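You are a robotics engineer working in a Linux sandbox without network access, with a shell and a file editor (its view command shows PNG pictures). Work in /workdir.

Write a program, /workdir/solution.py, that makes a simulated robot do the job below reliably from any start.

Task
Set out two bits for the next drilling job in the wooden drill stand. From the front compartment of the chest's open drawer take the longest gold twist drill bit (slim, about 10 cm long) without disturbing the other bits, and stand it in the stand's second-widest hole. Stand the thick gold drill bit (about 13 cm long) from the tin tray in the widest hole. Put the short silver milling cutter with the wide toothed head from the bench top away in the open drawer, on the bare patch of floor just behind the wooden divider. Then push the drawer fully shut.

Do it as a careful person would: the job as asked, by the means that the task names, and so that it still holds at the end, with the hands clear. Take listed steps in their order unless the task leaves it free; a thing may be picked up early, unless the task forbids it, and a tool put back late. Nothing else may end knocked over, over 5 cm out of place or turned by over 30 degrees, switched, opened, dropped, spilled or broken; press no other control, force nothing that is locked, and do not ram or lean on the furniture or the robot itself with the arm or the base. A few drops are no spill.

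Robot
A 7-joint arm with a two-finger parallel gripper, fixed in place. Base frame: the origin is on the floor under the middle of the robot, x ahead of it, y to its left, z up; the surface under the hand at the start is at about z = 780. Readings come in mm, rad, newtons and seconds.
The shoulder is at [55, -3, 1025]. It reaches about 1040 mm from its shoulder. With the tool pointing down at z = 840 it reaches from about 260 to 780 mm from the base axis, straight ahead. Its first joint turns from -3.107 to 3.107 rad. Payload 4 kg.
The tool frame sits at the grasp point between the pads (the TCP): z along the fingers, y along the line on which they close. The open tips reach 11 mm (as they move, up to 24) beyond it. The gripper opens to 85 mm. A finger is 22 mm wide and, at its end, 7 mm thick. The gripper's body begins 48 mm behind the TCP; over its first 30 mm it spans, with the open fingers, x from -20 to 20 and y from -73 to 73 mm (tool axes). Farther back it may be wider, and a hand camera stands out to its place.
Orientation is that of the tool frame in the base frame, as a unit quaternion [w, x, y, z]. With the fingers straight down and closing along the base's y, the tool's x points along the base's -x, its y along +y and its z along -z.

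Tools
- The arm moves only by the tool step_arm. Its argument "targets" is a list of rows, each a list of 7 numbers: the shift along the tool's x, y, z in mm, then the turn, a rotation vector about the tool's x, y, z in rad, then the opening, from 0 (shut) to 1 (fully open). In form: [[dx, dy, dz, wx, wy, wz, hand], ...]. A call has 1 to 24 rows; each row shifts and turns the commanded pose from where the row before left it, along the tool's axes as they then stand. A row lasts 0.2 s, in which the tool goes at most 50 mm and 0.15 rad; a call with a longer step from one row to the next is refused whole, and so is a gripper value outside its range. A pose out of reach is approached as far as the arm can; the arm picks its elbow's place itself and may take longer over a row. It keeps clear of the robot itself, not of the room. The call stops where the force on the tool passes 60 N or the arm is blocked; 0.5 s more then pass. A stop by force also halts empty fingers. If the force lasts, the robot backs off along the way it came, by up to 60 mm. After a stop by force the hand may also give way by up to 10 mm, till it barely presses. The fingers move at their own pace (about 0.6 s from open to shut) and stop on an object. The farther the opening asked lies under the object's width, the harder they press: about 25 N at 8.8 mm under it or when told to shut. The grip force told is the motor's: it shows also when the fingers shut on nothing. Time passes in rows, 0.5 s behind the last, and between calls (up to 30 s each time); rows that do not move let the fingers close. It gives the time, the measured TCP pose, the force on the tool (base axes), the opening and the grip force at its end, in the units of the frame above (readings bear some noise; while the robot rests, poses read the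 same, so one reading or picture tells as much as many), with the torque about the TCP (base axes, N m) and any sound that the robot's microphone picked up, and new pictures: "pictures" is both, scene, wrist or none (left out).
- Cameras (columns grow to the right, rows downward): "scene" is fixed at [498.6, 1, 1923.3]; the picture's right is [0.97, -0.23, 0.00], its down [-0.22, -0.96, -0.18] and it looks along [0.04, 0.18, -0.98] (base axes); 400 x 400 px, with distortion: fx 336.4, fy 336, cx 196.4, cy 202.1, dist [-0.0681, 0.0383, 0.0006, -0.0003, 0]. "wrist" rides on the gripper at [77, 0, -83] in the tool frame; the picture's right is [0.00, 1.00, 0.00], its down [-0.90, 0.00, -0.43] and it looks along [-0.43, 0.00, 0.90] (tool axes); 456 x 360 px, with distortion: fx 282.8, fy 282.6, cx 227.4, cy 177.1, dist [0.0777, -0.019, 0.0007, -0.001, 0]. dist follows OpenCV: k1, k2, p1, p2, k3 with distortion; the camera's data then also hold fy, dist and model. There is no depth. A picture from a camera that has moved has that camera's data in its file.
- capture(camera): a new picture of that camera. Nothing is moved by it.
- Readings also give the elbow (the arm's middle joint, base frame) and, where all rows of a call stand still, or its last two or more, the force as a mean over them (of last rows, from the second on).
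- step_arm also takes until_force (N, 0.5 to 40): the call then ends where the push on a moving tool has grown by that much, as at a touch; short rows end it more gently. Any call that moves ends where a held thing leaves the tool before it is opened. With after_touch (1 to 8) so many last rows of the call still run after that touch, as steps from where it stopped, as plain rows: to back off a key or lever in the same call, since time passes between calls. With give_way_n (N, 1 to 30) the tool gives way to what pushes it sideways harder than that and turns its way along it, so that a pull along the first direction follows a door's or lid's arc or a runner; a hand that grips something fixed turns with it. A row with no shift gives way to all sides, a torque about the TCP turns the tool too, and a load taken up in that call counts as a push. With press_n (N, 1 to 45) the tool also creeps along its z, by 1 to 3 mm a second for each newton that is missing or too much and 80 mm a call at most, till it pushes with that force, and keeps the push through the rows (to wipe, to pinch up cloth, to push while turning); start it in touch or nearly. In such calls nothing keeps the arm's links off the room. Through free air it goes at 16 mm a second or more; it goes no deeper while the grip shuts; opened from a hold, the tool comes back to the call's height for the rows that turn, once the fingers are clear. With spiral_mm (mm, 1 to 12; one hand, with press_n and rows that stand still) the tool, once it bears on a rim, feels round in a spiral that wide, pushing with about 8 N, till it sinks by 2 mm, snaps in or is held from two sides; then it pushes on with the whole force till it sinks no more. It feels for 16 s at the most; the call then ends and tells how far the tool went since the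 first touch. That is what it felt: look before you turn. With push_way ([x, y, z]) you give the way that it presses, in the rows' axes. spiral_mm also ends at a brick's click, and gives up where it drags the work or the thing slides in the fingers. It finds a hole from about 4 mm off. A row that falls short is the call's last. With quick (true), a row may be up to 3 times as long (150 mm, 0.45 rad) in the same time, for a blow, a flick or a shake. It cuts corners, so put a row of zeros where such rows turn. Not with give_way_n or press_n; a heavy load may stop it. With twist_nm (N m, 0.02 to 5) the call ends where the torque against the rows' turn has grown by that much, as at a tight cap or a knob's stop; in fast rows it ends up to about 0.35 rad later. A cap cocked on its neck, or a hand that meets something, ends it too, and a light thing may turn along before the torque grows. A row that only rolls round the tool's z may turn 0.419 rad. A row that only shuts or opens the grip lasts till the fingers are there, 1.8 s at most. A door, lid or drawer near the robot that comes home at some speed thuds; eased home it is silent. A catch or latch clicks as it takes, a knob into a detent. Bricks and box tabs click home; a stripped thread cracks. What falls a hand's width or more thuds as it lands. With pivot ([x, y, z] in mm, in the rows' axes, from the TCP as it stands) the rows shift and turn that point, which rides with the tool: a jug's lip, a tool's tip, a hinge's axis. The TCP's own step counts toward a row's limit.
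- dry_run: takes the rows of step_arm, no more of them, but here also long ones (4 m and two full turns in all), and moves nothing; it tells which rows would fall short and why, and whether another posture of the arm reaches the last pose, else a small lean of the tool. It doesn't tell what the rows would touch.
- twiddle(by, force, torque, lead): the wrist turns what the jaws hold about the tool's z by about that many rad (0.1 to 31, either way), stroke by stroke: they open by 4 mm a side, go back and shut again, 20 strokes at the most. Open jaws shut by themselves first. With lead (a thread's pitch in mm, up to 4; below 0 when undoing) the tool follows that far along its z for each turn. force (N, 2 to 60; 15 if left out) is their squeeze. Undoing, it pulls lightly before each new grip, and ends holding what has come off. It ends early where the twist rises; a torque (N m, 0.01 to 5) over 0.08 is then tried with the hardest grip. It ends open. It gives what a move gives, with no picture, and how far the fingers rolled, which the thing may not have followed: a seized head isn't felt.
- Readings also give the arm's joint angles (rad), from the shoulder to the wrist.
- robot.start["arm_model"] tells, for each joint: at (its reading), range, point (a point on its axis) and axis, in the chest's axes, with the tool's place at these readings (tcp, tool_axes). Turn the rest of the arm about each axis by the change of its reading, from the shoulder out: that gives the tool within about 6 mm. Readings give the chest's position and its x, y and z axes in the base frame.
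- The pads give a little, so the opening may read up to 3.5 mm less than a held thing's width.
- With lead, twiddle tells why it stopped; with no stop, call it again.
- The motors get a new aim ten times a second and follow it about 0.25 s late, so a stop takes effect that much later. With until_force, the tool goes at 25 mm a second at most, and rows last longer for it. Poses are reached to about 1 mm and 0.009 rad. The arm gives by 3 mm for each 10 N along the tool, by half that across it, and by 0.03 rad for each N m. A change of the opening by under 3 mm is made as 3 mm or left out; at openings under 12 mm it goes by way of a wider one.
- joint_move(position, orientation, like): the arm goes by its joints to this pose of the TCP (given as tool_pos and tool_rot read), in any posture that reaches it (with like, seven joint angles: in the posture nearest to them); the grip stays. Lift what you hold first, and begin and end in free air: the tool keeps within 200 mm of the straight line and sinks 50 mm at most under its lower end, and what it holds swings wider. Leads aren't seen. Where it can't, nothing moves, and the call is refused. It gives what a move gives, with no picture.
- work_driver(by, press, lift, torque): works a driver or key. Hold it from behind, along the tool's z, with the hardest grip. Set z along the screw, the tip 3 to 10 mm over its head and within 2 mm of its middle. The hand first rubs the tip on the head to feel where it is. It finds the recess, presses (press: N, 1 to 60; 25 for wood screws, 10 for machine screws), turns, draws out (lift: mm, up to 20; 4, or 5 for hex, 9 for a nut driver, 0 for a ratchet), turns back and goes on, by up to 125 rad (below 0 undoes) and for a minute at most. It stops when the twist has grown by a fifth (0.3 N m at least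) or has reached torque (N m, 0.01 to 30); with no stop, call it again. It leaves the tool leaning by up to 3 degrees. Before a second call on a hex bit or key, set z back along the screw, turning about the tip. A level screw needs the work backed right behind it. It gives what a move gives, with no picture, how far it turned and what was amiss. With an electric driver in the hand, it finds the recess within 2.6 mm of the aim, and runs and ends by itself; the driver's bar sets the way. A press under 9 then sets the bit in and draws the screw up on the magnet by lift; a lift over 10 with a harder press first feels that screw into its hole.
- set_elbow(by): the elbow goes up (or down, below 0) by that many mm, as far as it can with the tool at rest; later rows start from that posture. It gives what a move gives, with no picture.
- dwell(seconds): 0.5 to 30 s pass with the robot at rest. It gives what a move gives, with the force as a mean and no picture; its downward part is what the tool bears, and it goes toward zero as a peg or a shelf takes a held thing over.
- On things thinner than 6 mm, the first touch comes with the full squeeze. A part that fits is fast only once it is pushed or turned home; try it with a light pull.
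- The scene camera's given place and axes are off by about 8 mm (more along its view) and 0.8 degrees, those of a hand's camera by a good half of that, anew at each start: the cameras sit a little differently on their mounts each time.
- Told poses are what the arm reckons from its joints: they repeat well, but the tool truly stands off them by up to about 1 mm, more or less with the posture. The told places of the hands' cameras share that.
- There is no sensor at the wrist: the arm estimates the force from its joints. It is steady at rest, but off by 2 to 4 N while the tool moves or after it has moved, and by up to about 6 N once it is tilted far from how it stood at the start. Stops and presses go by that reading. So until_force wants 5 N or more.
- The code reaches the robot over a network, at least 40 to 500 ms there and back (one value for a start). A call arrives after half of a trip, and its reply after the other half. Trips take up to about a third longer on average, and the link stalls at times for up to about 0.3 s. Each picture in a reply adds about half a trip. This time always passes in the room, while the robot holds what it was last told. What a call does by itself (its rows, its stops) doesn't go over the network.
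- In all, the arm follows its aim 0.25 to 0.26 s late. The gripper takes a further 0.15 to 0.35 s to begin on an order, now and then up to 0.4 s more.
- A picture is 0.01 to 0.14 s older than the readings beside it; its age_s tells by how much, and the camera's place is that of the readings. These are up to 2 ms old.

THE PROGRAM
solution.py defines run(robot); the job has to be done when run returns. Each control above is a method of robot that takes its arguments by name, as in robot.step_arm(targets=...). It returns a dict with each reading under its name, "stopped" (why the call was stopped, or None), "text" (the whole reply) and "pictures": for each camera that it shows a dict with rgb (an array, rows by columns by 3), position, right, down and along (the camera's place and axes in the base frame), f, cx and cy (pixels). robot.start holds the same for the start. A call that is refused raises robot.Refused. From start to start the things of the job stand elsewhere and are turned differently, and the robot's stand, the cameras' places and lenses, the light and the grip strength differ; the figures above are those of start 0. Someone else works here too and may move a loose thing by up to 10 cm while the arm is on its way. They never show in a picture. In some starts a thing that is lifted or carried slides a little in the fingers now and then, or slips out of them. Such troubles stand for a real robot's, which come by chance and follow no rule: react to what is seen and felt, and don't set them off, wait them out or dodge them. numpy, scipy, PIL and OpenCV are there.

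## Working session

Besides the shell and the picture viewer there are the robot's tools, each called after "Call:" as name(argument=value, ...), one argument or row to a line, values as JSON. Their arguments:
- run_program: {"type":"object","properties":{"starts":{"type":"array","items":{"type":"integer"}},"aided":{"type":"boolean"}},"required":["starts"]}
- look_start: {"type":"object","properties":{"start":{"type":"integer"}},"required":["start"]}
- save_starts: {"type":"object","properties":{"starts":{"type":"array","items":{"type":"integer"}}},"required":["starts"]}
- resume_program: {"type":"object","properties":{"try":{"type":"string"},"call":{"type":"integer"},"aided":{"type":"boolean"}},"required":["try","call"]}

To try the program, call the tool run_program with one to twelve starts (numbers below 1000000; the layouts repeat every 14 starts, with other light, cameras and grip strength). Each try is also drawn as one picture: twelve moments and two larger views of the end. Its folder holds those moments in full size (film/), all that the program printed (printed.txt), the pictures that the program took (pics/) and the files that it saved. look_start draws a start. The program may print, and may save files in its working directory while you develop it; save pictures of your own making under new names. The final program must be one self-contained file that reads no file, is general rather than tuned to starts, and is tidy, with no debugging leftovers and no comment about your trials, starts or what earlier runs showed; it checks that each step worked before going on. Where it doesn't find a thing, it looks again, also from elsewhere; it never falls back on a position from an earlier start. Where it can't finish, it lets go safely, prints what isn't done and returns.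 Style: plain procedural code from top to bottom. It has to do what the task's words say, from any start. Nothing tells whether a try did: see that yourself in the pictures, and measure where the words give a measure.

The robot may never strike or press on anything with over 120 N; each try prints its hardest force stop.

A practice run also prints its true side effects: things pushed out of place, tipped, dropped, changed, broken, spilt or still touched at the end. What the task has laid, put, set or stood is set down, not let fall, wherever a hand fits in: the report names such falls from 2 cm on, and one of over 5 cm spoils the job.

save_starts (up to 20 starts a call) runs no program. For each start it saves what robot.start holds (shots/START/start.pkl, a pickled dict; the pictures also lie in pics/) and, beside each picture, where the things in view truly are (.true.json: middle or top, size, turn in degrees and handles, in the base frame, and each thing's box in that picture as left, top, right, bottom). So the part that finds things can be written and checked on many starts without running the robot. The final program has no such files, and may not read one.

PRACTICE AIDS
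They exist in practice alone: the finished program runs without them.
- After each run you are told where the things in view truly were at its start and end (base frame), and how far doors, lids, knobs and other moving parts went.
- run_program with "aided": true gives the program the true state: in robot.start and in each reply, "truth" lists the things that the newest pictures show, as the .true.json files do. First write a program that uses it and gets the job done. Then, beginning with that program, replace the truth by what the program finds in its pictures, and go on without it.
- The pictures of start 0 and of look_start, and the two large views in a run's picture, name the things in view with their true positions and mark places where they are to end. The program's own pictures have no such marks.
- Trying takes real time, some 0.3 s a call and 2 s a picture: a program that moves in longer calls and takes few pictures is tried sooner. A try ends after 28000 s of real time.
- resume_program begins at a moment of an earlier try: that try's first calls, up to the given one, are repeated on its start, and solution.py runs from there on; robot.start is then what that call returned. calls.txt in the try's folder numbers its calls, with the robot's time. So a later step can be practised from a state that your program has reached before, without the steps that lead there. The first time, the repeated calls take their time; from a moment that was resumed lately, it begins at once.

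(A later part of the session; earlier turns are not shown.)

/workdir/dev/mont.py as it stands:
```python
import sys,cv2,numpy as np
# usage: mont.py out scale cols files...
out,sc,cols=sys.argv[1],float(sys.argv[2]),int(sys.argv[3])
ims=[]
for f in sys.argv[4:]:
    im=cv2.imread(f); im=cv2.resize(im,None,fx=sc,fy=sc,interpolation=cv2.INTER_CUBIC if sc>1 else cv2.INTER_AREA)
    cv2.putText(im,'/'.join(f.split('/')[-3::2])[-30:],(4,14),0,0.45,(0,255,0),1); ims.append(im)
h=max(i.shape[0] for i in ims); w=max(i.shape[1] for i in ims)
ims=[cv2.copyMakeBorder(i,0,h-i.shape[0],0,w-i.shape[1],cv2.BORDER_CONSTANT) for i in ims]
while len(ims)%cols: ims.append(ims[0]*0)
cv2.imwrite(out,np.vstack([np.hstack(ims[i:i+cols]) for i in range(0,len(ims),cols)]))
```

Call:
run_program(
  starts=[5600,5601,5602,5603,5604,5605,5606,5607,5608,5609,5610,5611],
)

```text
start 5600: the program ran to its end; ended at 264 s after 127 calls; force stops 0; side effects: none; picture: runs/049_start5600/film.png
truly, at the start (base frame, mm): 6.8 mm twist drill bit middle [556.0, 261.0, 1015.0], turned -42.0 degrees; 8 mm hole of the drill stand top [402.0, 415.0, 790.0], turned -77.0 degrees; used 10 mm twist drill bit middle [584.0, -112.0, 789.0], turned -84.0 degrees; 10 mm hole of the drill stand top [408.0, 385.0, 790.0], turned -77.0 degrees; T-slot mill middle [337.0, 145.0, 788.0], turned -55.0 degrees; drill drawer middle [639.0, 200.0, 1051.0], slid to 232.0 (shut 0.0, open 285.0); 4.5 mm twist drill bit middle [568.0, 316.0, 1007.0], turned 1.0 degrees; 9 mm twist drill bit middle [573.0, 289.0, 1015.0], turned -22.0 degrees; 5.5 mm twist drill bit middle [569.0, 300.0, 1008.0], turned 4.0 degrees; 5.5 mm twist drill bit middle [568.0, 284.0, 1008.0], turned 9.0 degrees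; 3.5 mm twist drill bit middle [566.0, 265.0, 1007.0], turned 10.0 degrees; 5.5 mm twist drill bit middle [570.0, 278.0, 1008.0], turned 9.0 degrees; 3.5 mm twist drill bit middle [566.0, 250.0, 1007.0], turned 11.0 degrees; 3.5 mm twist drill bit middle [570.0, 269.0, 1007.0], turned 9.0 degrees; corner rounding mill middle [568.0, 209.0, 1012.0], turned 11.0 degrees; 4 mm twist drill bit middle [585.0, 276.0, 1007.0], turned 9.0 degrees
truly, at the end (base frame, mm): 6.8 mm twist drill bit middle [402.0, 417.0, 837.0], turned 141.0 degrees; 8 mm hole of the drill stand top [403.0, 416.0, 790.0], turned -77.0 degrees; used 10 mm twist drill bit middle [410.0, 387.0, 856.0], turned -79.0 degrees; 10 mm hole of the drill stand top [410.0, 387.0, 790.0], turned -77.0 degrees; drill drawer middle [871.0, 200.0, 1051.0], slid to 0.0 (shut 0.0, open 285.0); hand tool drawer middle [871.0, 200.0, 1198.0], slid to 0.0 (shut 0.0, open 285.0); ear defenders middle [900.0, 200.0, 1346.0], turned -75.0 degrees; odds and ends drawer middle [869.0, 200.0, 874.0], slid to 0.0 (shut 0.0, open 285.0); centre punch middle [600.0, 70.0, 785.0], turned -22.0 degrees; left eye shield middle [754.0, -173.0, 995.0], turned to -0.0 degrees (shut 0.0, open 95.0); digital caliper middle [620.0, 495.0, 784.0], turned -90.0 degrees
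truly, parts that move: drill drawer slides from 0 (shut) to 285 (open) mm: 232 at the start, -0 to 232 on the way, 0 at the end; caliper slider slides from 0 (shut) to 140 (open) mm: 0 at the start, 0 to 0 on the way, 0 at the end; left eye shield turns from 0 (shut) to 95 (open) degrees: -0 at the start, -0 to -0 on the way, -0 at the end; left tool rest slides from 0 (shut) to 14 (open) mm: 0 at the start, 0 to 0 on the way, 0 at the end; left tool rest knob turns from 0 (shut) to 90 (open) degrees: 0 at the start, 0 to 0 on the way, 0 at the end; 3-7 mm drill case lid turns from 0 (shut) to 150 (open) degrees: -0 at the start, -0 to -0 on the way, -0 at the end; 3-8 mm drill case lid turns from 0 (shut) to 150 (open) degrees: -0 at the start, -0 to -0 on the way, -0 at the end; hand tool drawer slides from 0 (shut) to 285 (open) mm: 0 at the start, 0 to 0 on the way, 0 at the end
Done.

start 5601: the program ran to its end; ended at 280 s after 126 calls; force stops 0; side effects: none; picture: runs/049_start5601/film.png
truly, at the start (base frame, mm): 6.8 mm twist drill bit middle [556.0, 311.0, 1015.0], turned -42.0 degrees; 8 mm hole of the drill stand top [380.0, 525.0, 790.0], turned 53.0 degrees; used 10 mm twist drill bit middle [584.0, -62.0, 789.0], turned -84.0 degrees; 10 mm hole of the drill stand top [398.0, 549.0, 790.0], turned 53.0 degrees; T-slot mill middle [371.0, 196.0, 788.0], turned 75.0 degrees; drill drawer back compartment top [672.0, 222.0, 1005.0], turned -90.0 degrees; drill drawer middle [639.0, 250.0, 1051.0], slid to 232.0 (shut 0.0, open 285.0); 4 mm twist drill bit middle [326.0, 453.0, 827.0], turned -128.0 degrees
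truly, at the end (base frame, mm): 8 mm hole of the drill stand top [381.0, 525.0, 790.0], turned 53.0 degrees; used 10 mm twist drill bit middle [399.0, 549.0, 856.0], turned 57.0 degrees; 10 mm hole of the drill stand top [399.0, 549.0, 790.0], turned 53.0 degrees; drill drawer middle [871.0, 250.0, 1051.0], slid to 0.0 (shut 0.0, open 285.0); hand tool drawer middle [871.0, 250.0, 1198.0], slid to 0.0 (shut 0.0, open 285.0); ear defenders middle [900.0, 250.0, 1346.0], turned -75.0 degrees; odds and ends drawer middle [869.0, 250.0, 874.0], slid to 0.0 (shut 0.0, open 285.0); centre punch middle [600.0, 120.0, 785.0], turned -22.0 degrees; left eye shield middle [754.0, -123.0, 995.0], turned to -0.0 degrees (shut 0.0, open 95.0); digital caliper middle [620.0, 545.0, 784.0], turned -90.0 degrees
truly, parts that move: drill drawer slides from 0 (shut) to 285 (open) mm: 232 at the start, -0 to 232 on the way, 0 at the end; caliper slider slides from 0 (shut) to 140 (open) mm: 0 at the start, 0 to 0 on the way, 0 at the end; left eye shield turns from 0 (shut) to 95 (open) degrees: -0 at the start, -0 to -0 on the way, -0 at the end; left tool rest slides from 0 (shut) to 14 (open) mm: 0 at the start, 0 to 0 on the way, 0 at the end; parts scale tare button slides from 0 (shut) to 2 (open) mm: -0 at the start, -0 to -0 on the way, -0 at the end; hand tool drawer slides from 0 (shut) to 285 (open) mm: 0 at the start, 0 to 0 on the way, 0 at the end; odds and ends drawer slides from 0 (shut) to 285 (open) mm: 0 at the start, 0 to 0 on the way, 0 at the end
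Done.

start 5602: the program ran to its end; ended at 286 s after 138 calls; force stops 0; side effects: none; picture: runs/049_start5602/film.png
truly, at the start (base frame, mm): 6.8 mm twist drill bit middle [556.0, 261.0, 1015.0], turned -42.0 degrees; 8 mm hole of the drill stand top [355.0, 482.0, 790.0], turned 128.0 degrees; used 10 mm twist drill bit middle [584.0, -112.0, 789.0], turned -84.0 degrees; 10 mm hole of the drill stand top [336.0, 505.0, 790.0], turned 128.0 degrees; T-slot mill middle [412.0, 132.0, 788.0], turned 137.0 degrees; drill drawer back compartment top [672.0, 172.0, 1005.0], turned -90.0 degrees; drill drawer middle [639.0, 200.0, 1051.0], slid to 232.0 (shut 0.0, open 285.0); corner rounding mill middle [568.0, 209.0, 1012.0], turned 11.0 degrees; 3.5 mm twist drill bit middle [566.0, 250.0, 1007.0], turned 11.0 degrees; end mill middle [580.0, 225.0, 1010.0], turned 10.0 degrees; 3.5 mm twist drill bit middle [566.0, 265.0, 1007.0], turned 10.0 degrees; 5.5 mm twist drill bit middle [570.0, 279.0, 1008.0], turned 9.0 degrees; 9 mm twist drill bit middle [573.0, 289.0, 1015.0], turned -22.0 degrees; 5.5 mm twist drill bit middle [568.0, 284.0, 1008.0], turned 9.0 degrees; wooden tube middle [618.0, 178.0, 1016.0], turned 34.0 degrees; 5.5 mm twist drill bit middle [569.0, 300.0, 1008.0], turned 4.0 degrees
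truly, at the end (base frame, mm): 6.8 mm twist drill bit middle [354.0, 487.0, 837.0], turned -152.0 degrees; 8 mm hole of the drill stand top [356.0, 487.0, 790.0], turned 126.0 degrees; used 10 mm twist drill bit middle [338.0, 512.0, 856.0], turned 130.0 degrees; 10 mm hole of the drill stand top [338.0, 512.0, 790.0], turned 126.0 degrees; drill drawer middle [871.0, 200.0, 1051.0], slid to 0.0 (shut 0.0, open 285.0); hand tool drawer middle [871.0, 200.0, 1198.0], slid to 0.0 (shut 0.0, open 285.0); ear defenders middle [900.0, 200.0, 1346.0], turned -75.0 degrees; odds and ends drawer middle [869.0, 200.0, 874.0], slid to 0.0 (shut 0.0, open 285.0); centre punch middle [600.0, 70.0, 785.0], turned -22.0 degrees; left eye shield middle [754.0, -173.0, 995.0], turned to -0.0 degrees (shut 0.0, open 95.0); digital caliper middle [619.0, 495.0, 784.0], turned -90.0 degrees
truly, parts that move: drill drawer slides from 0 (shut) to 285 (open) mm: 232 at the start, -0 to 232 on the way, 0 at the end; parts scale tare button slides from 0 (shut) to 2 (open) mm: -0 at the start, -0 to -0 on the way, -0 at the end; caliper slider slides from 0 (shut) to 140 (open) mm: 0 at the start, 0 to 0 on the way, 0 at the end; left eye shield turns from 0 (shut) to 95 (open) degrees: -0 at the start, -0 to -0 on the way, -0 at the end; left tool rest slides from 0 (shut) to 14 (open) mm: 0 at the start, 0 to 0 on the way, 0 at the end; left tool rest knob turns from 0 (shut) to 90 (open) degrees: 0 at the start, 0 to 0 on the way, 0 at the end; 3-8 mm drill case lid turns from 0 (shut) to 150 (open) degrees: -0 at the start, -0 to -0 on the way, -0 at the end; hand tool drawer slides from 0 (shut) to 285 (open) mm: 0 at the start, 0 to 0 on the way, 0 at the end
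Done.

start 5603: the program ran to its end; ended at 296 s after 129 calls; force stops 0; side effects: none; picture: runs/049_start5603/film.png
truly, at the start (base frame, mm): 6.8 mm twist drill bit middle [556.0, 311.0, 1015.0], turned -42.0 degrees; 8 mm hole of the drill stand top [380.0, 470.0, 790.0], turned -90.0 degrees; used 10 mm twist drill bit middle [584.0, -62.0, 789.0], turned -84.0 degrees; 10 mm hole of the drill stand top [380.0, 440.0, 790.0], turned -90.0 degrees; T-slot mill middle [395.0, 179.0, 788.0], turned 60.0 degrees; drill drawer back compartment top [672.0, 222.0, 1005.0], turned -90.0 degrees; drill drawer middle [639.0, 250.0, 1051.0], slid to 232.0 (shut 0.0, open 285.0); spotting drill middle [548.0, 176.0, 1009.0], turned 4.0 degrees; end mill middle [562.0, 165.0, 1007.0], turned 8.0 degrees; thread tap middle [593.0, 155.0, 1007.0], turned 9.0 degrees; centre drill middle [599.0, 150.0, 1007.0], turned 5.0 degrees; spotting drill middle [567.0, 187.0, 1009.0], turned -1.0 degrees; thread tap middle [592.0, 165.0, 1007.0], turned 9.0 degrees; countersink middle [598.0, 161.0, 1007.0], turned 9.0 degrees; wooden cap middle [618.0, 162.0, 1017.0], turned 34.0 degrees; stub drill bit middle [560.0, 212.0, 1013.0], turned 7.0 degrees
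truly, at the end (base frame, mm): drill drawer middle [871.0, 250.0, 1051.0], slid to 0.0 (shut 0.0, open 285.0); hand tool drawer middle [871.0, 250.0, 1198.0], slid to 0.0 (shut 0.0, open 285.0); ear defenders middle [900.0, 250.0, 1346.0], turned -75.0 degrees; odds and ends drawer middle [869.0, 250.0, 874.0], slid to 0.0 (shut 0.0, open 285.0); centre punch middle [600.0, 120.0, 785.0], turned -22.0 degrees; left eye shield middle [754.0, -123.0, 995.0], turned to -0.0 degrees (shut 0.0, open 95.0); digital caliper middle [620.0, 545.0, 784.0], turned -90.0 degrees
truly, parts that move: drill drawer slides from 0 (shut) to 285 (open) mm: 232 at the start, -0 to 232 on the way, 0 at the end; left eye shield turns from 0 (shut) to 95 (open) degrees: -0 at the start, -0 to -0 on the way, -0 at the end; left tool rest slides from 0 (shut) to 14 (open) mm: 0 at the start, 0 to 0 on the way, 0 at the end; left tool rest knob turns from 0 (shut) to 90 (open) degrees: 0 at the start, 0 to 0 on the way, 0 at the end; hand tool drawer slides from 0 (shut) to 285 (open) mm: 0 at the start, 0 to 0 on the way, 0 at the end; odds and ends drawer slides from 0 (shut) to 285 (open) mm: 0 at the start, 0 to 0 on the way, 0 at the end
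Done.

start 5604: the program ran to its end; ended at 266 s after 121 calls; force stops 0; side effects: none; picture: runs/049_start5604/film.png
truly, at the start (base frame, mm): 6.8 mm twist drill bit middle [556.0, 261.0, 1015.0], turned -42.0 degrees; 8 mm hole of the drill stand top [351.0, 463.0, 790.0], turned 173.0 degrees; used 10 mm twist drill bit middle [584.0, -112.0, 789.0], turned -84.0 degrees; 10 mm hole of the drill stand top [321.0, 467.0, 790.0], turned 173.0 degrees; T-slot mill middle [417.0, 162.0, 788.0], turned -113.0 degrees; drill drawer back compartment top [672.0, 172.0, 1005.0], turned -90.0 degrees; drill drawer middle [639.0, 200.0, 1051.0], slid to 232.0 (shut 0.0, open 285.0); spotting drill middle [548.0, 126.0, 1009.0], turned 4.0 degrees; end mill middle [562.0, 115.0, 1007.0], turned 8.0 degrees; thread tap middle [593.0, 105.0, 1007.0], turned 9.0 degrees; spotting drill middle [567.0, 137.0, 1009.0], turned -1.0 degrees; thread tap middle [592.0, 115.0, 1007.0], turned 9.0 degrees; countersink middle [598.0, 111.0, 1007.0], turned 9.0 degrees; stub drill bit middle [560.0, 162.0, 1013.0], turned 7.0 degrees; transfer punch middle [571.0, 151.0, 1006.0], turned -171.0 degrees; wooden cap middle [618.0, 112.0, 1017.0], turned 34.0 degrees
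truly, at the end (base frame, mm): drill drawer middle [871.0, 200.0, 1051.0], slid to 0.0 (shut 0.0, open 285.0); hand tool drawer middle [871.0, 200.0, 1198.0], slid to 0.0 (shut 0.0, open 285.0); ear defenders middle [900.0, 200.0, 1346.0], turned -75.0 degrees; odds and ends drawer middle [869.0, 200.0, 874.0], slid to 0.0 (shut 0.0, open 285.0); centre punch middle [600.0, 70.0, 785.0], turned -22.0 degrees; left eye shield middle [754.0, -173.0, 995.0], turned to -0.0 degrees (shut 0.0, open 95.0); digital caliper middle [620.0, 495.0, 784.0], turned -90.0 degrees
truly, parts that move: drill drawer slides from 0 (shut) to 285 (open) mm: 232 at the start, -0 to 232 on the way, 0 at the end; caliper slider slides from 0 (shut) to 140 (open) mm: 0 at the start, 0 to 0 on the way, 0 at the end; parts scale tare button slides from 0 (shut) to 2 (open) mm: -0 at the start, -0 to -0 on the way, -0 at the end; left eye shield turns from 0 (shut) to 95 (open) degrees: -0 at the start, -0 to -0 on the way, -0 at the end; left tool rest slides from 0 (shut) to 14 (open) mm: 0 at the start, 0 to 0 on the way, 0 at the end; left tool rest knob turns from 0 (shut) to 90 (open) degrees: 0 at the start, 0 to 0 on the way, 0 at the end; hand tool drawer slides from 0 (shut) to 285 (open) mm: 0 at the start, 0 to 0 on the way, 0 at the end; odds and ends drawer slides from 0 (shut) to 285 (open) mm: 0 at the start, 0 to 0 on the way, 0 at the end
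Done.

start 5605: the program ran to its end; ended at 264 s after 127 calls; force stops 0; side effects: none; picture: runs/049_start5605/film.png
truly, at the start (base frame, mm): 6.8 mm twist drill bit middle [556.0, 311.0, 1015.0], turned -42.0 degrees; 8 mm hole of the drill stand top [367.0, 515.0, 790.0], turned 167.0 degrees; used 10 mm twist drill bit middle [584.0, -62.0, 789.0], turned -84.0 degrees; 10 mm hole of the drill stand top [338.0, 521.0, 790.0], turned 167.0 degrees; T-slot mill middle [355.0, 193.0, 788.0], turned -115.0 degrees; drill drawer back compartment top [672.0, 222.0, 1005.0], turned -90.0 degrees; drill drawer middle [639.0, 250.0, 1051.0], slid to 232.0 (shut 0.0, open 285.0); wooden cap middle [618.0, 162.0, 1017.0], turned 34.0 degrees; end mill middle [580.0, 275.0, 1010.0], turned 10.0 degrees; wooden tube middle [618.0, 228.0, 1016.0], turned 34.0 degrees; 3.5 mm twist drill bit middle [566.0, 315.0, 1007.0], turned 10.0 degrees; 5.5 mm twist drill bit middle [570.0, 328.0, 1008.0], turned 9.0 degrees; 9 mm twist drill bit middle [573.0, 339.0, 1015.0], turned -22.0 degrees; centre drill middle [597.0, 310.0, 1010.0], turned 11.0 degrees; 5.5 mm twist drill bit middle [569.0, 350.0, 1008.0], turned 4.0 degrees; rusty lathe tool bit middle [697.0, 154.0, 1009.0], turned -3.0 degrees
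truly, at the end (base frame, mm): 6.8 mm twist drill bit middle [370.0, 520.0, 837.0], turned -13.0 degrees; 8 mm hole of the drill stand top [368.0, 520.0, 790.0], turned 164.0 degrees; used 10 mm twist drill bit middle [339.0, 529.0, 856.0], turned 164.0 degrees; 10 mm hole of the drill stand top [339.0, 529.0, 790.0], turned 164.0 degrees; drill drawer middle [871.0, 250.0, 1051.0], slid to 0.0 (shut 0.0, open 285.0); hand tool drawer middle [871.0, 250.0, 1198.0], slid to 0.0 (shut 0.0, open 285.0); ear defenders middle [900.0, 250.0, 1346.0], turned -75.0 degrees; odds and ends drawer middle [869.0, 250.0, 874.0], slid to 0.0 (shut 0.0, open 285.0); centre punch middle [600.0, 120.0, 785.0], turned -22.0 degrees; left eye shield middle [754.0, -123.0, 995.0], turned to -0.0 degrees (shut 0.0, open 95.0); digital caliper middle [620.0, 545.0, 784.0], turned -90.0 degrees
truly, parts that move: drill drawer slides from 0 (shut) to 285 (open) mm: 232 at the start, -0 to 232 on the way, 0 at the end; caliper slider slides from 0 (shut) to 140 (open) mm: 0 at the start, 0 to 0 on the way, 0 at the end; hand tool drawer slides from 0 (shut) to 285 (open) mm: 0 at the start, 0 to 0 on the way, 0 at the end; left eye shield turns from 0 (shut) to 95 (open) degrees: -0 at the start, -0 to -0 on the way, -0 at the end; left tool rest slides from 0 (shut) to 14 (open) mm: 0 at the start, 0 to 0 on the way, 0 at the end; left tool rest knob turns from 0 (shut) to 90 (open) degrees: 0 at the start, 0 to 0 on the way, 0 at the end; grinder switch turns from -7 (shut) to 7 (open) degrees: -7 at the start, -7 to -7 on the way, -7 at the end; odds and ends drawer slides from 0 (shut) to 285 (open) mm: 0 at the start, 0 to 0 on the way, 0 at the end
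Done.

start 5606: the program ran to its end; ended at 264 s after 121 calls; force stops 0; side effects: none; picture: runs/049_start5606/film.png
truly, at the start (base frame, mm): 6.8 mm twist drill bit middle [556.0, 211.0, 1015.0], turned -42.0 degrees; 8 mm hole of the drill stand top [360.0, 418.0, 790.0], turned 169.0 degrees; used 10 mm twist drill bit middle [584.0, -162.0, 789.0], turned -84.0 degrees; 10 mm hole of the drill stand top [330.0, 423.0, 790.0], turned 169.0 degrees; T-slot mill middle [409.0, 100.0, 788.0], turned 100.0 degrees; drill drawer middle [639.0, 150.0, 1051.0], slid to 232.0 (shut 0.0, open 285.0); 3 mm twist drill bit middle [544.0, 145.0, 1009.0], turned 11.0 degrees; 3 mm twist drill bit middle [555.0, 183.0, 1006.0], turned 11.0 degrees; corner rounding mill middle [568.0, 159.0, 1012.0], turned 11.0 degrees; 3.5 mm twist drill bit middle [566.0, 200.0, 1007.0], turned 11.0 degrees; 3.5 mm twist drill bit middle [566.0, 215.0, 1007.0], turned 10.0 degrees; 9 mm twist drill bit middle [573.0, 239.0, 1015.0], turned -22.0 degrees; 3.5 mm twist drill bit middle [570.0, 219.0, 1007.0], turned 9.0 degrees; 5.5 mm twist drill bit middle [568.0, 234.0, 1008.0], turned 9.0 degrees; 5.5 mm twist drill bit middle [570.0, 228.0, 1008.0], turned 9.0 degrees; end mill middle [580.0, 175.0, 1010.0], turned 10.0 degrees
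truly, at the end (base frame, mm): 6.8 mm twist drill bit middle [359.0, 424.0, 837.0], turned 148.0 degrees; 8 mm hole of the drill stand top [360.0, 423.0, 790.0], turned 166.0 degrees; used 10 mm twist drill bit middle [331.0, 431.0, 856.0], turned 165.0 degrees; 10 mm hole of the drill stand top [331.0, 431.0, 790.0], turned 166.0 degrees; drill drawer middle [871.0, 150.0, 1051.0], slid to 0.0 (shut 0.0, open 285.0); hand tool drawer middle [871.0, 150.0, 1198.0], slid to 0.0 (shut 0.0, open 285.0); ear defenders middle [900.0, 150.0, 1346.0], turned -75.0 degrees; odds and ends drawer middle [869.0, 150.0, 874.0], slid to 0.0 (shut 0.0, open 285.0); centre punch middle [600.0, 20.0, 785.0], turned -22.0 degrees; left eye shield middle [754.0, -223.0, 995.0], turned to -0.0 degrees (shut 0.0, open 95.0); digital caliper middle [620.0, 445.0, 784.0], turned -90.0 degrees
truly, parts that move: drill drawer slides from 0 (shut) to 285 (open) mm: 232 at the start, -0 to 232 on the way, 0 at the end; parts scale tare button slides from 0 (shut) to 2 (open) mm: -0 at the start, -0 to -0 on the way, -0 at the end; caliper slider slides from 0 (shut) to 140 (open) mm: 0 at the start, 0 to 0 on the way, 0 at the end; left eye shield turns from 0 (shut) to 95 (open) degrees: -0 at the start, -0 to -0 on the way, -0 at the end; left tool rest slides from 0 (shut) to 14 (open) mm: 0 at the start, 0 to 0 on the way, 0 at the end; left tool rest knob turns from 0 (shut) to 90 (open) degrees: 0 at the start, 0 to 0 on the way, 0 at the end; 3-7 mm drill case lid turns from 0 (shut) to 150 (open) degrees: -0 at the start, -0 to -0 on the way, -0 at the end; 3-8 mm drill case lid turns from 0 (shut) to 150 (open) degrees: -0 at the start, -0 to -0 on the way, -0 at the end
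Done.

start 5607: the program ran to its end; ended at 261 s after 121 calls; force stops 0; side effects: none; picture: runs/049_start5607/film.png
truly, at the start (base frame, mm): 6.8 mm twist drill bit middle [556.0, 211.0, 1015.0], turned -42.0 degrees; 8 mm hole of the drill stand top [368.0, 350.0, 790.0], turned -90.0 degrees; used 10 mm twist drill bit middle [584.0, -162.0, 789.0], turned -84.0 degrees; 10 mm hole of the drill stand top [368.0, 320.0, 790.0], turned -90.0 degrees; T-slot mill middle [309.0, 73.0, 788.0], turned 85.0 degrees; drill drawer middle [639.0, 150.0, 1051.0], slid to 232.0 (shut 0.0, open 285.0); 5 mm twist drill bit middle [368.0, 410.0, 833.0], turned -142.0 degrees; 4 mm twist drill bit middle [368.0, 440.0, 827.0], turned 89.0 degrees; 4.5 mm twist drill bit middle [568.0, 266.0, 1007.0], turned 1.0 degrees; 5 mm twist drill bit middle [567.0, 257.0, 1007.0], turned 1.0 degrees; 5.5 mm twist drill bit middle [569.0, 250.0, 1008.0], turned 4.0 degrees; 9 mm twist drill bit middle [573.0, 239.0, 1015.0], turned -22.0 degrees; 5.5 mm twist drill bit middle [568.0, 234.0, 1008.0], turned 9.0 degrees; 5.5 mm twist drill bit middle [570.0, 228.0, 1008.0], turned 9.0 degrees; 3.5 mm twist drill bit middle [566.0, 215.0, 1007.0], turned 10.0 degrees; drill stand middle [368.0, 380.0, 800.0], turned -90.0 degrees
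truly, at the end (base frame, mm): 6.8 mm twist drill bit middle [373.0, 352.0, 837.0], turned 3.0 degrees; 8 mm hole of the drill stand top [371.0, 352.0, 790.0], turned -89.0 degrees; used 10 mm twist drill bit middle [371.0, 322.0, 856.0], turned -84.0 degrees; 10 mm hole of the drill stand top [371.0, 322.0, 790.0], turned -89.0 degrees; drill drawer middle [871.0, 150.0, 1051.0], slid to 0.0 (shut 0.0, open 285.0); hand tool drawer middle [871.0, 150.0, 1198.0], slid to 0.0 (shut 0.0, open 285.0); ear defenders middle [900.0, 150.0, 1346.0], turned -75.0 degrees; odds and ends drawer middle [869.0, 150.0, 874.0], slid to 0.0 (shut 0.0, open 285.0); centre punch middle [600.0, 20.0, 785.0], turned -22.0 degrees; left eye shield middle [754.0, -223.0, 995.0], turned to -0.0 degrees (shut 0.0, open 95.0); digital caliper middle [620.0, 445.0, 784.0], turned -90.0 degrees
truly, parts that move: drill drawer slides from 0 (shut) to 285 (open) mm: 232 at the start, -0 to 232 on the way, 0 at the end; left eye shield turns from 0 (shut) to 95 (open) degrees: -0 at the start, -0 to -0 on the way, -0 at the end; left tool rest slides from 0 (shut) to 14 (open) mm: 0 at the start, 0 to 0 on the way, 0 at the end; left tool rest knob turns from 0 (shut) to 90 (open) degrees: 0 at the start, 0 to 0 on the way, 0 at the end; hand tool drawer slides from 0 (shut) to 285 (open) mm: 0 at the start, 0 to 0 on the way, 0 at the end; odds and ends drawer slides from 0 (shut) to 285 (open) mm: 0 at the start, 0 to 0 on the way, 0 at the end
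Done.

start 5608: the program ran to its end; ended at 271 s after 125 calls; force stops 0; side effects: none; picture: runs/049_start5608/film.png
truly, at the start (base frame, mm): 6.8 mm twist drill bit middle [606.0, 211.0, 1015.0], turned -42.0 degrees; 8 mm hole of the drill stand top [418.0, 384.0, 790.0], turned -150.0 degrees; used 10 mm twist drill bit middle [634.0, -162.0, 789.0], turned -84.0 degrees; 10 mm hole of the drill stand top [392.0, 369.0, 790.0], turned -150.0 degrees; T-slot mill middle [422.0, 94.0, 788.0], turned 25.0 degrees; drill drawer middle [689.0, 150.0, 1051.0], slid to 232.0 (shut 0.0, open 285.0); corner rounding mill middle [618.0, 159.0, 1012.0], turned 11.0 degrees; end mill middle [630.0, 175.0, 1010.0], turned 10.0 degrees; 3.5 mm twist drill bit middle [616.0, 199.0, 1007.0], turned 11.0 degrees
truly, at the end (base frame, mm): 6.8 mm twist drill bit middle [420.0, 387.0, 837.0], turned -107.0 degrees; 8 mm hole of the drill stand top [420.0, 389.0, 790.0], turned -151.0 degrees; used 10 mm twist drill bit middle [394.0, 375.0, 856.0], turned -148.0 degrees; 10 mm hole of the drill stand top [394.0, 375.0, 790.0], turned -151.0 degrees; drill drawer middle [921.0, 150.0, 1051.0], slid to 0.0 (shut 0.0, open 285.0); hand tool drawer middle [921.0, 150.0, 1198.0], slid to 0.0 (shut 0.0, open 285.0); ear defenders middle [950.0, 150.0, 1346.0], turned -75.0 degrees; odds and ends drawer middle [919.0, 150.0, 874.0], slid to 0.0 (shut 0.0, open 285.0); centre punch middle [650.0, 20.0, 785.0], turned -22.0 degrees; left eye shield middle [804.0, -223.0, 995.0], turned to -0.0 degrees (shut 0.0, open 95.0); digital caliper middle [670.0, 445.0, 784.0], turned -90.0 degrees
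truly, parts that move: drill drawer slides from 0 (shut) to 285 (open) mm: 232 at the start, -0 to 232 on the way, 0 at the end; parts scale tare button slides from 0 (shut) to 2 (open) mm: -0 at the start, -0 to -0 on the way, -0 at the end; caliper slider slides from 0 (shut) to 140 (open) mm: 0 at the start, 0 to 0 on the way, 0 at the end; left eye shield turns from 0 (shut) to 95 (open) degrees: -0 at the start, -0 to -0 on the way, -0 at the end; left tool rest slides from 0 (shut) to 14 (open) mm: 0 at the start, 0 to 0 on the way, 0 at the end; left tool rest knob turns from 0 (shut) to 90 (open) degrees: 0 at the start, 0 to 0 on the way, 0 at the end; grinder switch turns from -7 (shut) to 7 (open) degrees: -7 at the start, -7 to -7 on the way, -7 at the end; 3-8 mm drill case lid turns from 0 (shut) to 150 (open) degrees: -0 at the start, -0 to -0 on the way, -0 at the end
Done.

start 5609: the program ran to its end; ended at 257 s after 127 calls; force stops 0; side effects: none; picture: runs/049_start5609/film.png
truly, at the start (base frame, mm): 6.8 mm twist drill bit middle [556.0, 311.0, 1015.0], turned -42.0 degrees; 8 mm hole of the drill stand top [398.0, 528.0, 790.0], turned 73.0 degrees; used 10 mm twist drill bit middle [584.0, -62.0, 789.0], turned -84.0 degrees; 10 mm hole of the drill stand top [407.0, 556.0, 790.0], turned 73.0 degrees; T-slot mill middle [393.0, 190.0, 788.0], turned -23.0 degrees; drill drawer back compartment top [672.0, 222.0, 1005.0], turned -90.0 degrees; drill drawer middle [639.0, 250.0, 1051.0], slid to 232.0 (shut 0.0, open 285.0); steel dowel pin middle [543.0, 135.0, 1008.0], turned -3.0 degrees; centre finder middle [547.0, 141.0, 1007.0], turned -7.0 degrees; thread tap middle [556.0, 146.0, 1010.0], turned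 -4.0 degrees; spotting drill middle [548.0, 176.0, 1009.0], turned 4.0 degrees; end mill middle [562.0, 165.0, 1007.0], turned 8.0 degrees; spotting drill middle [567.0, 187.0, 1009.0], turned -1.0 degrees; stub drill bit middle [560.0, 212.0, 1013.0], turned 7.0 degrees; thread tap middle [596.0, 133.0, 1007.0], turned -1.0 degrees; thread tap middle [594.0, 142.0, 1007.0], turned -2.0 degrees
truly, at the end (base frame, mm): 8 mm hole of the drill stand top [398.0, 529.0, 790.0], turned 73.0 degrees; used 10 mm twist drill bit middle [406.0, 557.0, 856.0], turned 78.0 degrees; 10 mm hole of the drill stand top [406.0, 557.0, 790.0], turned 73.0 degrees; drill drawer middle [871.0, 250.0, 1051.0], slid to 0.0 (shut 0.0, open 285.0); hand tool drawer middle [871.0, 250.0, 1198.0], slid to 0.0 (shut 0.0, open 285.0); odds and ends drawer middle [869.0, 250.0, 874.0], slid to 0.0 (shut 0.0, open 285.0); centre punch middle [600.0, 120.0, 785.0], turned -22.0 degrees; left eye shield middle [754.0, -123.0, 995.0], turned to -0.0 degrees (shut 0.0, open 95.0); digital caliper middle [619.0, 545.0, 784.0], turned -90.0 degrees
truly, parts that move: drill drawer slides from 0 (shut) to 285 (open) mm: 232 at the start, -0 to 232 on the way, 0 at the end; caliper slider slides from 0 (shut) to 140 (open) mm: 0 at the start, 0 to 0 on the way, 0 at the end; left eye shield turns from 0 (shut) to 95 (open) degrees: -0 at the start, -0 to -0 on the way, -0 at the end; left tool rest slides from 0 (shut) to 14 (open) mm: 0 at the start, 0 to 0 on the way, 0 at the end; left tool rest knob turns from 0 (shut) to 90 (open) degrees: 0 at the start, 0 to 0 on the way, 0 at the end; hand tool drawer slides from 0 (shut) to 285 (open) mm: 0 at the start, 0 to 0 on the way, 0 at the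 end; odds and ends drawer slides from 0 (shut) to 285 (open) mm: 0 at the start, 0 to 0 on the way, 0 at the end
Done.

start 5610: the program ran to its end; ended at 329 s after 126 calls; force stops 0; side effects: none; picture: runs/049_start5610/film.png
truly, at the start (base frame, mm): 6.8 mm twist drill bit middle [556.0, 161.0, 1015.0], turned -42.0 degrees; 8 mm hole of the drill stand top [380.0, 320.0, 790.0], turned -90.0 degrees; used 10 mm twist drill bit middle [584.0, -212.0, 789.0], turned -84.0 degrees; 10 mm hole of the drill stand top [380.0, 290.0, 790.0], turned -90.0 degrees; T-slot mill middle [348.0, 51.0, 788.0], turned -97.0 degrees; drill drawer back compartment top [672.0, 72.0, 1005.0], turned -90.0 degrees; drill drawer middle [639.0, 100.0, 1051.0], slid to 232.0 (shut 0.0, open 285.0); 3 mm twist drill bit middle [555.0, 133.0, 1006.0], turned 11.0 degrees; 3 mm twist drill bit middle [544.0, 95.0, 1009.0], turned 11.0 degrees; 9 mm twist drill bit middle [573.0, 189.0, 1015.0], turned -22.0 degrees; 3.5 mm twist drill bit middle [566.0, 165.0, 1007.0], turned 10.0 degrees; 3.5 mm twist drill bit middle [566.0, 150.0, 1007.0], turned 11.0 degrees; 5.5 mm twist drill bit middle [568.0, 184.0, 1008.0], turned 9.0 degrees; 3.5 mm twist drill bit middle [566.0, 195.0, 1007.0], turned 4.0 degrees; 5.5 mm twist drill bit middle [570.0, 178.0, 1008.0], turned 9.0 degrees; 3.5 mm twist drill bit middle [570.0, 169.0, 1007.0], turned 9.0 degrees
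truly, at the end (base frame, mm): 8 mm hole of the drill stand top [382.0, 321.0, 790.0], turned -90.0 degrees; used 10 mm twist drill bit middle [382.0, 291.0, 856.0], turned -90.0 degrees; 10 mm hole of the drill stand top [382.0, 291.0, 790.0], turned -90.0 degrees; drill drawer middle [871.0, 100.0, 1051.0], slid to 0.0 (shut 0.0, open 285.0); hand tool drawer middle [871.0, 100.0, 1198.0], slid to 0.0 (shut 0.0, open 285.0); ear defenders middle [900.0, 100.0, 1346.0], turned -75.0 degrees; odds and ends drawer middle [869.0, 100.0, 874.0], slid to 0.0 (shut 0.0, open 285.0); centre punch middle [600.0, -30.0, 785.0], turned -22.0 degrees; left eye shield middle [754.0, -273.0, 995.0], turned to -0.0 degrees (shut 0.0, open 95.0); digital caliper middle [620.0, 395.0, 784.0], turned -90.0 degrees
truly, parts that move: drill drawer slides from 0 (shut) to 285 (open) mm: 232 at the start, -0 to 232 on the way, 0 at the end; parts scale tare button slides from 0 (shut) to 2 (open) mm: -0 at the start, -0 to -0 on the way, -0 at the end; caliper slider slides from 0 (shut) to 140 (open) mm: 0 at the start, 0 to 0 on the way, 0 at the end; left eye shield turns from 0 (shut) to 95 (open) degrees: -0 at the start, -0 to -0 on the way, -0 at the end; left tool rest slides from 0 (shut) to 14 (open) mm: 0 at the start, 0 to 0 on the way, 0 at the end; left tool rest knob turns from 0 (shut) to 90 (open) degrees: 0 at the start, 0 to 0 on the way, 0 at the end; hand tool drawer slides from 0 (shut) to 285 (open) mm: 0 at the start, 0 to 0 on the way, 0 at the end; odds and ends drawer slides from 0 (shut) to 285 (open) mm: 0 at the start, 0 to 0 on the way, 0 at the end
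Done.

start 5611: the program ran to its end; ended at 329 s after 164 calls; force stops 0; side effects: dull drill was dropped, not set down; picture: runs/049_start5611/film.png
truly, at the start (base frame, mm): 6.8 mm twist drill bit middle [606.0, 211.0, 1015.0], turned -42.0 degrees; 8 mm hole of the drill stand top [430.0, 370.0, 790.0], turned -90.0 degrees; used 10 mm twist drill bit middle [634.0, -162.0, 789.0], turned -84.0 degrees; 10 mm hole of the drill stand top [430.0, 340.0, 790.0], turned -90.0 degrees; T-slot mill middle [480.0, 85.0, 788.0], turned -121.0 degrees; drill drawer back compartment top [722.0, 122.0, 1005.0], turned -90.0 degrees; drill drawer middle [689.0, 150.0, 1051.0], slid to 232.0 (shut 0.0, open 285.0); 5 mm twist drill bit middle [430.0, 430.0, 833.0], turned -142.0 degrees
truly, at the end (base frame, mm): 6.8 mm twist drill bit middle [430.0, 373.0, 837.0], turned 159.0 degrees; 8 mm hole of the drill stand top [432.0, 373.0, 790.0], turned -90.0 degrees; used 10 mm twist drill bit middle [424.0, 483.0, 785.0], turned 3.0 degrees; 10 mm hole of the drill stand top [432.0, 343.0, 790.0], turned -90.0 degrees; T-slot mill middle [480.0, 85.0, 788.0], turned -121.0 degrees; drill drawer back compartment top [722.0, 122.0, 1005.0], turned -90.0 degrees; drill drawer middle [689.0, 150.0, 1051.0], slid to 232.0 (shut 0.0, open 285.0); 5 mm twist drill bit middle [431.0, 433.0, 833.0], turned -137.0 degrees
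truly, parts that move: drill drawer slides from 0 (shut) to 285 (open) mm: 232 at the start, 232 to 232 on the way, 232 at the end; parts scale tare button slides from 0 (shut) to 2 (open) mm: -0 at the start, -0 to -0 on the way, -0 at the end; caliper slider slides from 0 (shut) to 140 (open) mm: 0 at the start, 0 to 0 on the way, 0 at the end; left eye shield turns from 0 (shut) to 95 (open) degrees: -0 at the start, -0 to -0 on the way, -0 at the end; left tool rest slides from 0 (shut) to 14 (open) mm: 0 at the start, 0 to 0 on the way, 0 at the end; left tool rest knob turns from 0 (shut) to 90 (open) degrees: 0 at the start, 0 to 0 on the way, 0 at the end
A try failed because the bit does not find its hole.
A try failed because the thick gold bit slipped out.
A grip failed because the hand has no room at the thick gold bit.
A grip failed because the hand has no room at the thick gold bit.
A grip failed because the hand has no room at the thick gold bit.
A try failed because the thick gold bit is not to be gripped.
A grip failed because the hand has no room at the thick gold bit.
A grip failed because the hand has no room at the thick gold bit.
A grip failed because the hand has no room at the thick gold bit.
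A try failed because the thick gold bit is not to be gripped.
Stopped because the thick gold bit is not to be found where it can be taken. Not done: stand the thick bit, put the cutter away, shut the drawer.
```

```bash
cd /workdir; cmp solution.py dev/final_v3.py; cat runs/049_start5611/calls.txt | sed -n 70,170p | cut -c1-220; ls runs/049_start5611/pics | tr '\n' ' '
```

```text
70 141.4 s step_arm
71 152.7 s step_arm
72 156.3 s step_arm
73 158.0 s set_elbow
74 159.6 s step_arm
75 160.8 s step_arm
76 161.6 s step_arm
77 162.8 s step_arm
78 163.8 s step_arm
79 166.1 s step_arm
80 167.1 s step_arm
81 168.2 s step_arm
82 169.4 s step_arm
83 171.0 s step_arm
84 172.2 s step_arm
85 173.4 s step_arm
86 176.4 s step_arm
87 177.4 s step_arm
88 179.1 s step_arm
89 179.9 s step_arm
90 181.1 s step_arm
91 182.8 s step_arm
92 184.0 s step_arm
93 185.2 s step_arm
94 186.4 s step_arm
95 189.5 s step_arm
96 190.5 s step_arm
97 191.3 s step_arm
98 192.5 s step_arm
99 194.1 s step_arm
100 195.7 s step_arm
101 198.7 s step_arm
102 199.7 s step_arm
103 200.9 s step_arm
104 202.1 s step_arm
105 203.7 s step_arm
106 210.0 s step_arm
107 212.8 s step_arm
108 213.7 s set_elbow
109 214.9 s step_arm
110 221.7 s step_arm
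111 222.9 s step_arm
112 225.0 s step_arm
113 226.2 s step_arm
114 228.3 s step_arm
115 229.5 s step_arm
116 231.9 s step_arm
117 233.9 s step_arm
118 235.7 s step_arm
119 237.3 s step_arm
120 238.3 s step_arm
121 239.5 s step_arm
122 241.6 s step_arm
123 243.3 s step_arm
124 245.1 s step_arm
125 246.7 s step_arm
126 247.5 s step_arm
127 248.7 s step_arm
128 250.7 s step_arm
129 251.9 s step_arm
130 254.2 s step_arm
131 255.4 s step_arm
132 258.3 s step_arm
133 259.5 s step_arm
134 262.9 s step_arm
135 264.1 s step_arm
136 267.9 s step_arm
137 269.1 s step_arm
138 273.2 s step_arm
139 274.1 s set_elbow
140 275.2 s step_arm
141 279.3 s step_arm
142 280.2 s set_elbow
143 282.1 s step_arm
144 285.7 s step_arm
145 286.6 s set_elbow
146 287.8 s step_arm
147 292.3 s step_arm
148 293.9 s set_elbow
149 295.1 s step_arm
150 297.3 s step_arm
151 299.4 s set_elbow
152 300.6 s step_arm
153 303.7 s step_arm
154 304.6 s set_elbow
155 305.8 s step_arm
156 310.9 s step_arm
157 312.8 s step_arm
158 316.2 s step_arm
159 319.0 s set_elbow
160 320.2 s step_arm
161 326.2 s step_arm
162 327.1 s step_arm
163 328.0 s set_elbow
164 329.2 s step_arm
000_scene.json 000_scene.png 000_wrist.json 000_wrist.png 005_wrist.json 005_wrist.png 008_wrist.json 008_wrist.png 012_wrist.json 012_wrist.png 015_wrist.json 015_wrist.png 017_wrist.json 017_wrist.png 022_wrist.json 022_wrist.png 025_wrist.json 025_wrist.png 027_wrist.json 027_wrist.png 031_wrist.json 031_wrist.png 040_wrist.json 040_wrist.png 044_wrist.json 044_wrist.png 046_wrist.json 046_wrist.png 052_wrist.json 052_wrist.png 061_wrist.json 061_wrist.png 069_wrist.json 069_wrist.png 072_wrist.json 072_wrist.png 074_wrist.json 074_wrist.png 078_wrist.json 078_wrist.png 090_wrist.json 090_wrist.png 096_wrist.json 096_wrist.png 099_wrist.json 099_wrist.png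 104_wrist.json 104_wrist.png 113_wrist.json 113_wrist.png 123_wrist.json 123_wrist.png 136_wrist.json 136_wrist.png 141_wrist.json 141_wrist.png 143_wrist.json 143_wrist.png 150_wrist.json 150_wrist.png 156_wrist.json 156_wrist.png 159_wrist.json 159_wrist.png 161_wrist.json 161_wrist.png 163_wrist.json 163_wrist.png 165_wrist.json 165_wrist.png 168_wrist.json 168_wrist.png 171_wrist.json 171_wrist.png 175_wrist.json 175_wrist.png 178_wrist.json 178_wrist.png 181_wrist.json 181_wrist.png 185_wrist.json 185_wrist.png 188_wrist.json 188_wrist.png 191_wrist.json 191_wrist.png 194_wrist.json 194_wrist.png 199_wrist.json 199_wrist.png 
```

View /workdir/runs/049_start5611/film.png

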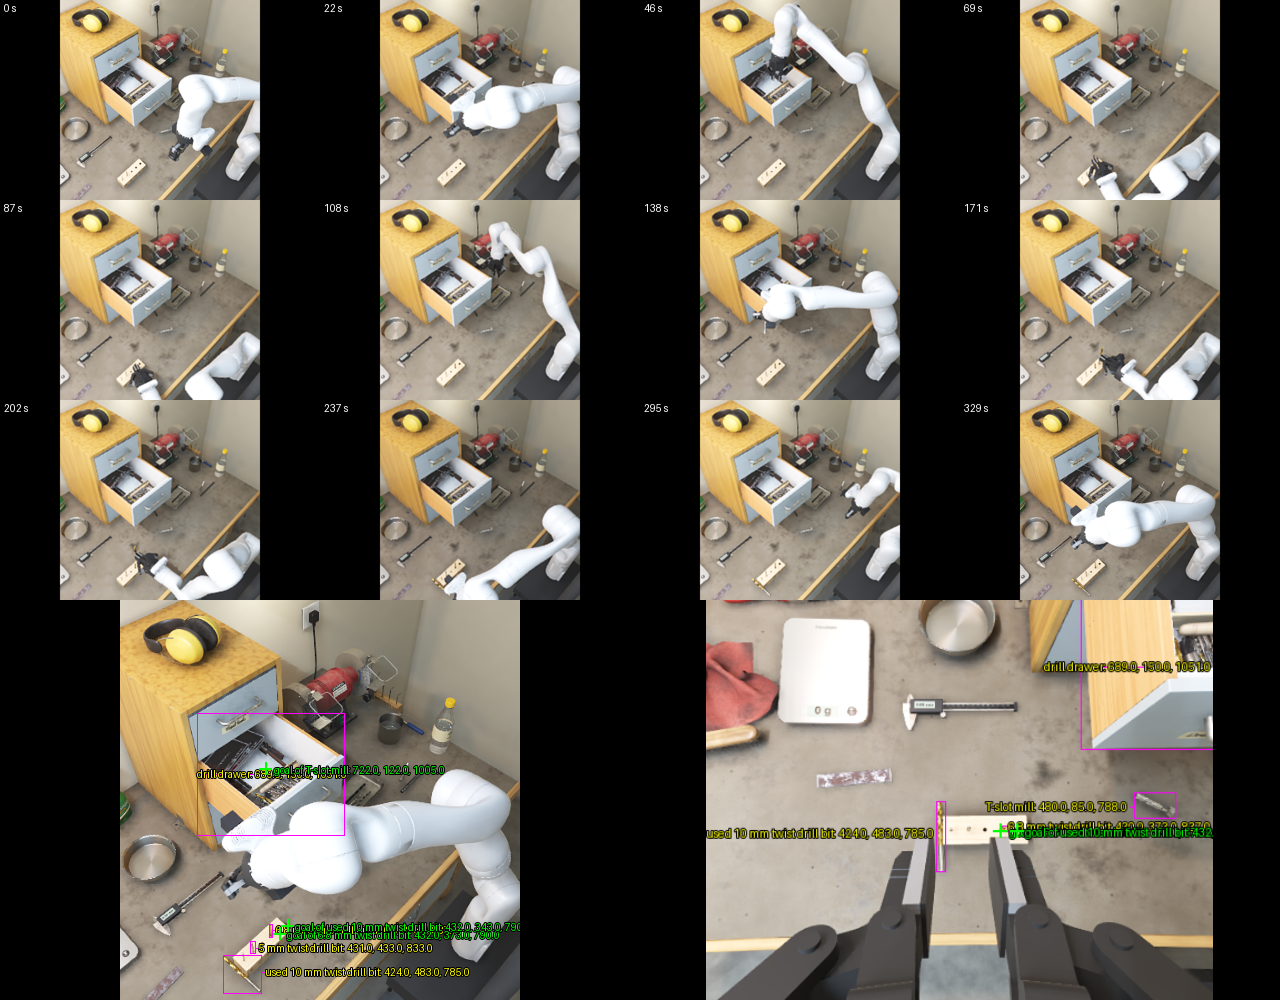

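```bash
cd /workdir; P=runs/049_start5611/pics; python3 dev/mont.py dev/tmp.png 0.85 4 $P/078_wrist.png $P/090_wrist.png $P/096_wrist.png $P/099_wrist.png $P/104_wrist.png $P/113_wrist.png $P/123_wrist.png $P/136_wrist.png $P/141_wrist.png $P/143_wrist.png $P/150_wrist.png $P/156_wrist.png; ls runs/049_start5611; sed -n 55,72p runs/049_start5611/calls.txt; cat $P/104_wrist.json | head -40
```

```text
calls.txt
film
film.png
pics
printed.txt
solution.py
55 109.2 s step_arm
56 110.3 s step_arm
57 112.5 s step_arm
58 113.7 s step_arm
59 115.5 s step_arm
60 118.0 s step_arm
61 119.1 s step_arm
62 120.1 s step_arm
63 122.0 s step_arm
64 122.8 s step_arm
65 124.4 s step_arm
66 126.4 s step_arm
67 128.6 s step_arm
68 137.8 s step_arm
69 140.2 s step_arm
70 141.4 s step_arm
71 152.7 s step_arm
72 156.3 s step_arm
{"position": [349.3, 346.4, 996.7], "right": [-0.0054, -1.0, 0.0031], "down": [-0.591, 0.0007, -0.8067], "along": [0.8067, -0.0061, -0.5909], "f": 282.8, "cx": 227.4, "cy": 177.1, "fy": 282.6, "dist": [0.0777, -0.019, 0.0007, -0.001, 0], "model": "radial", "age_s": 0.049}
```

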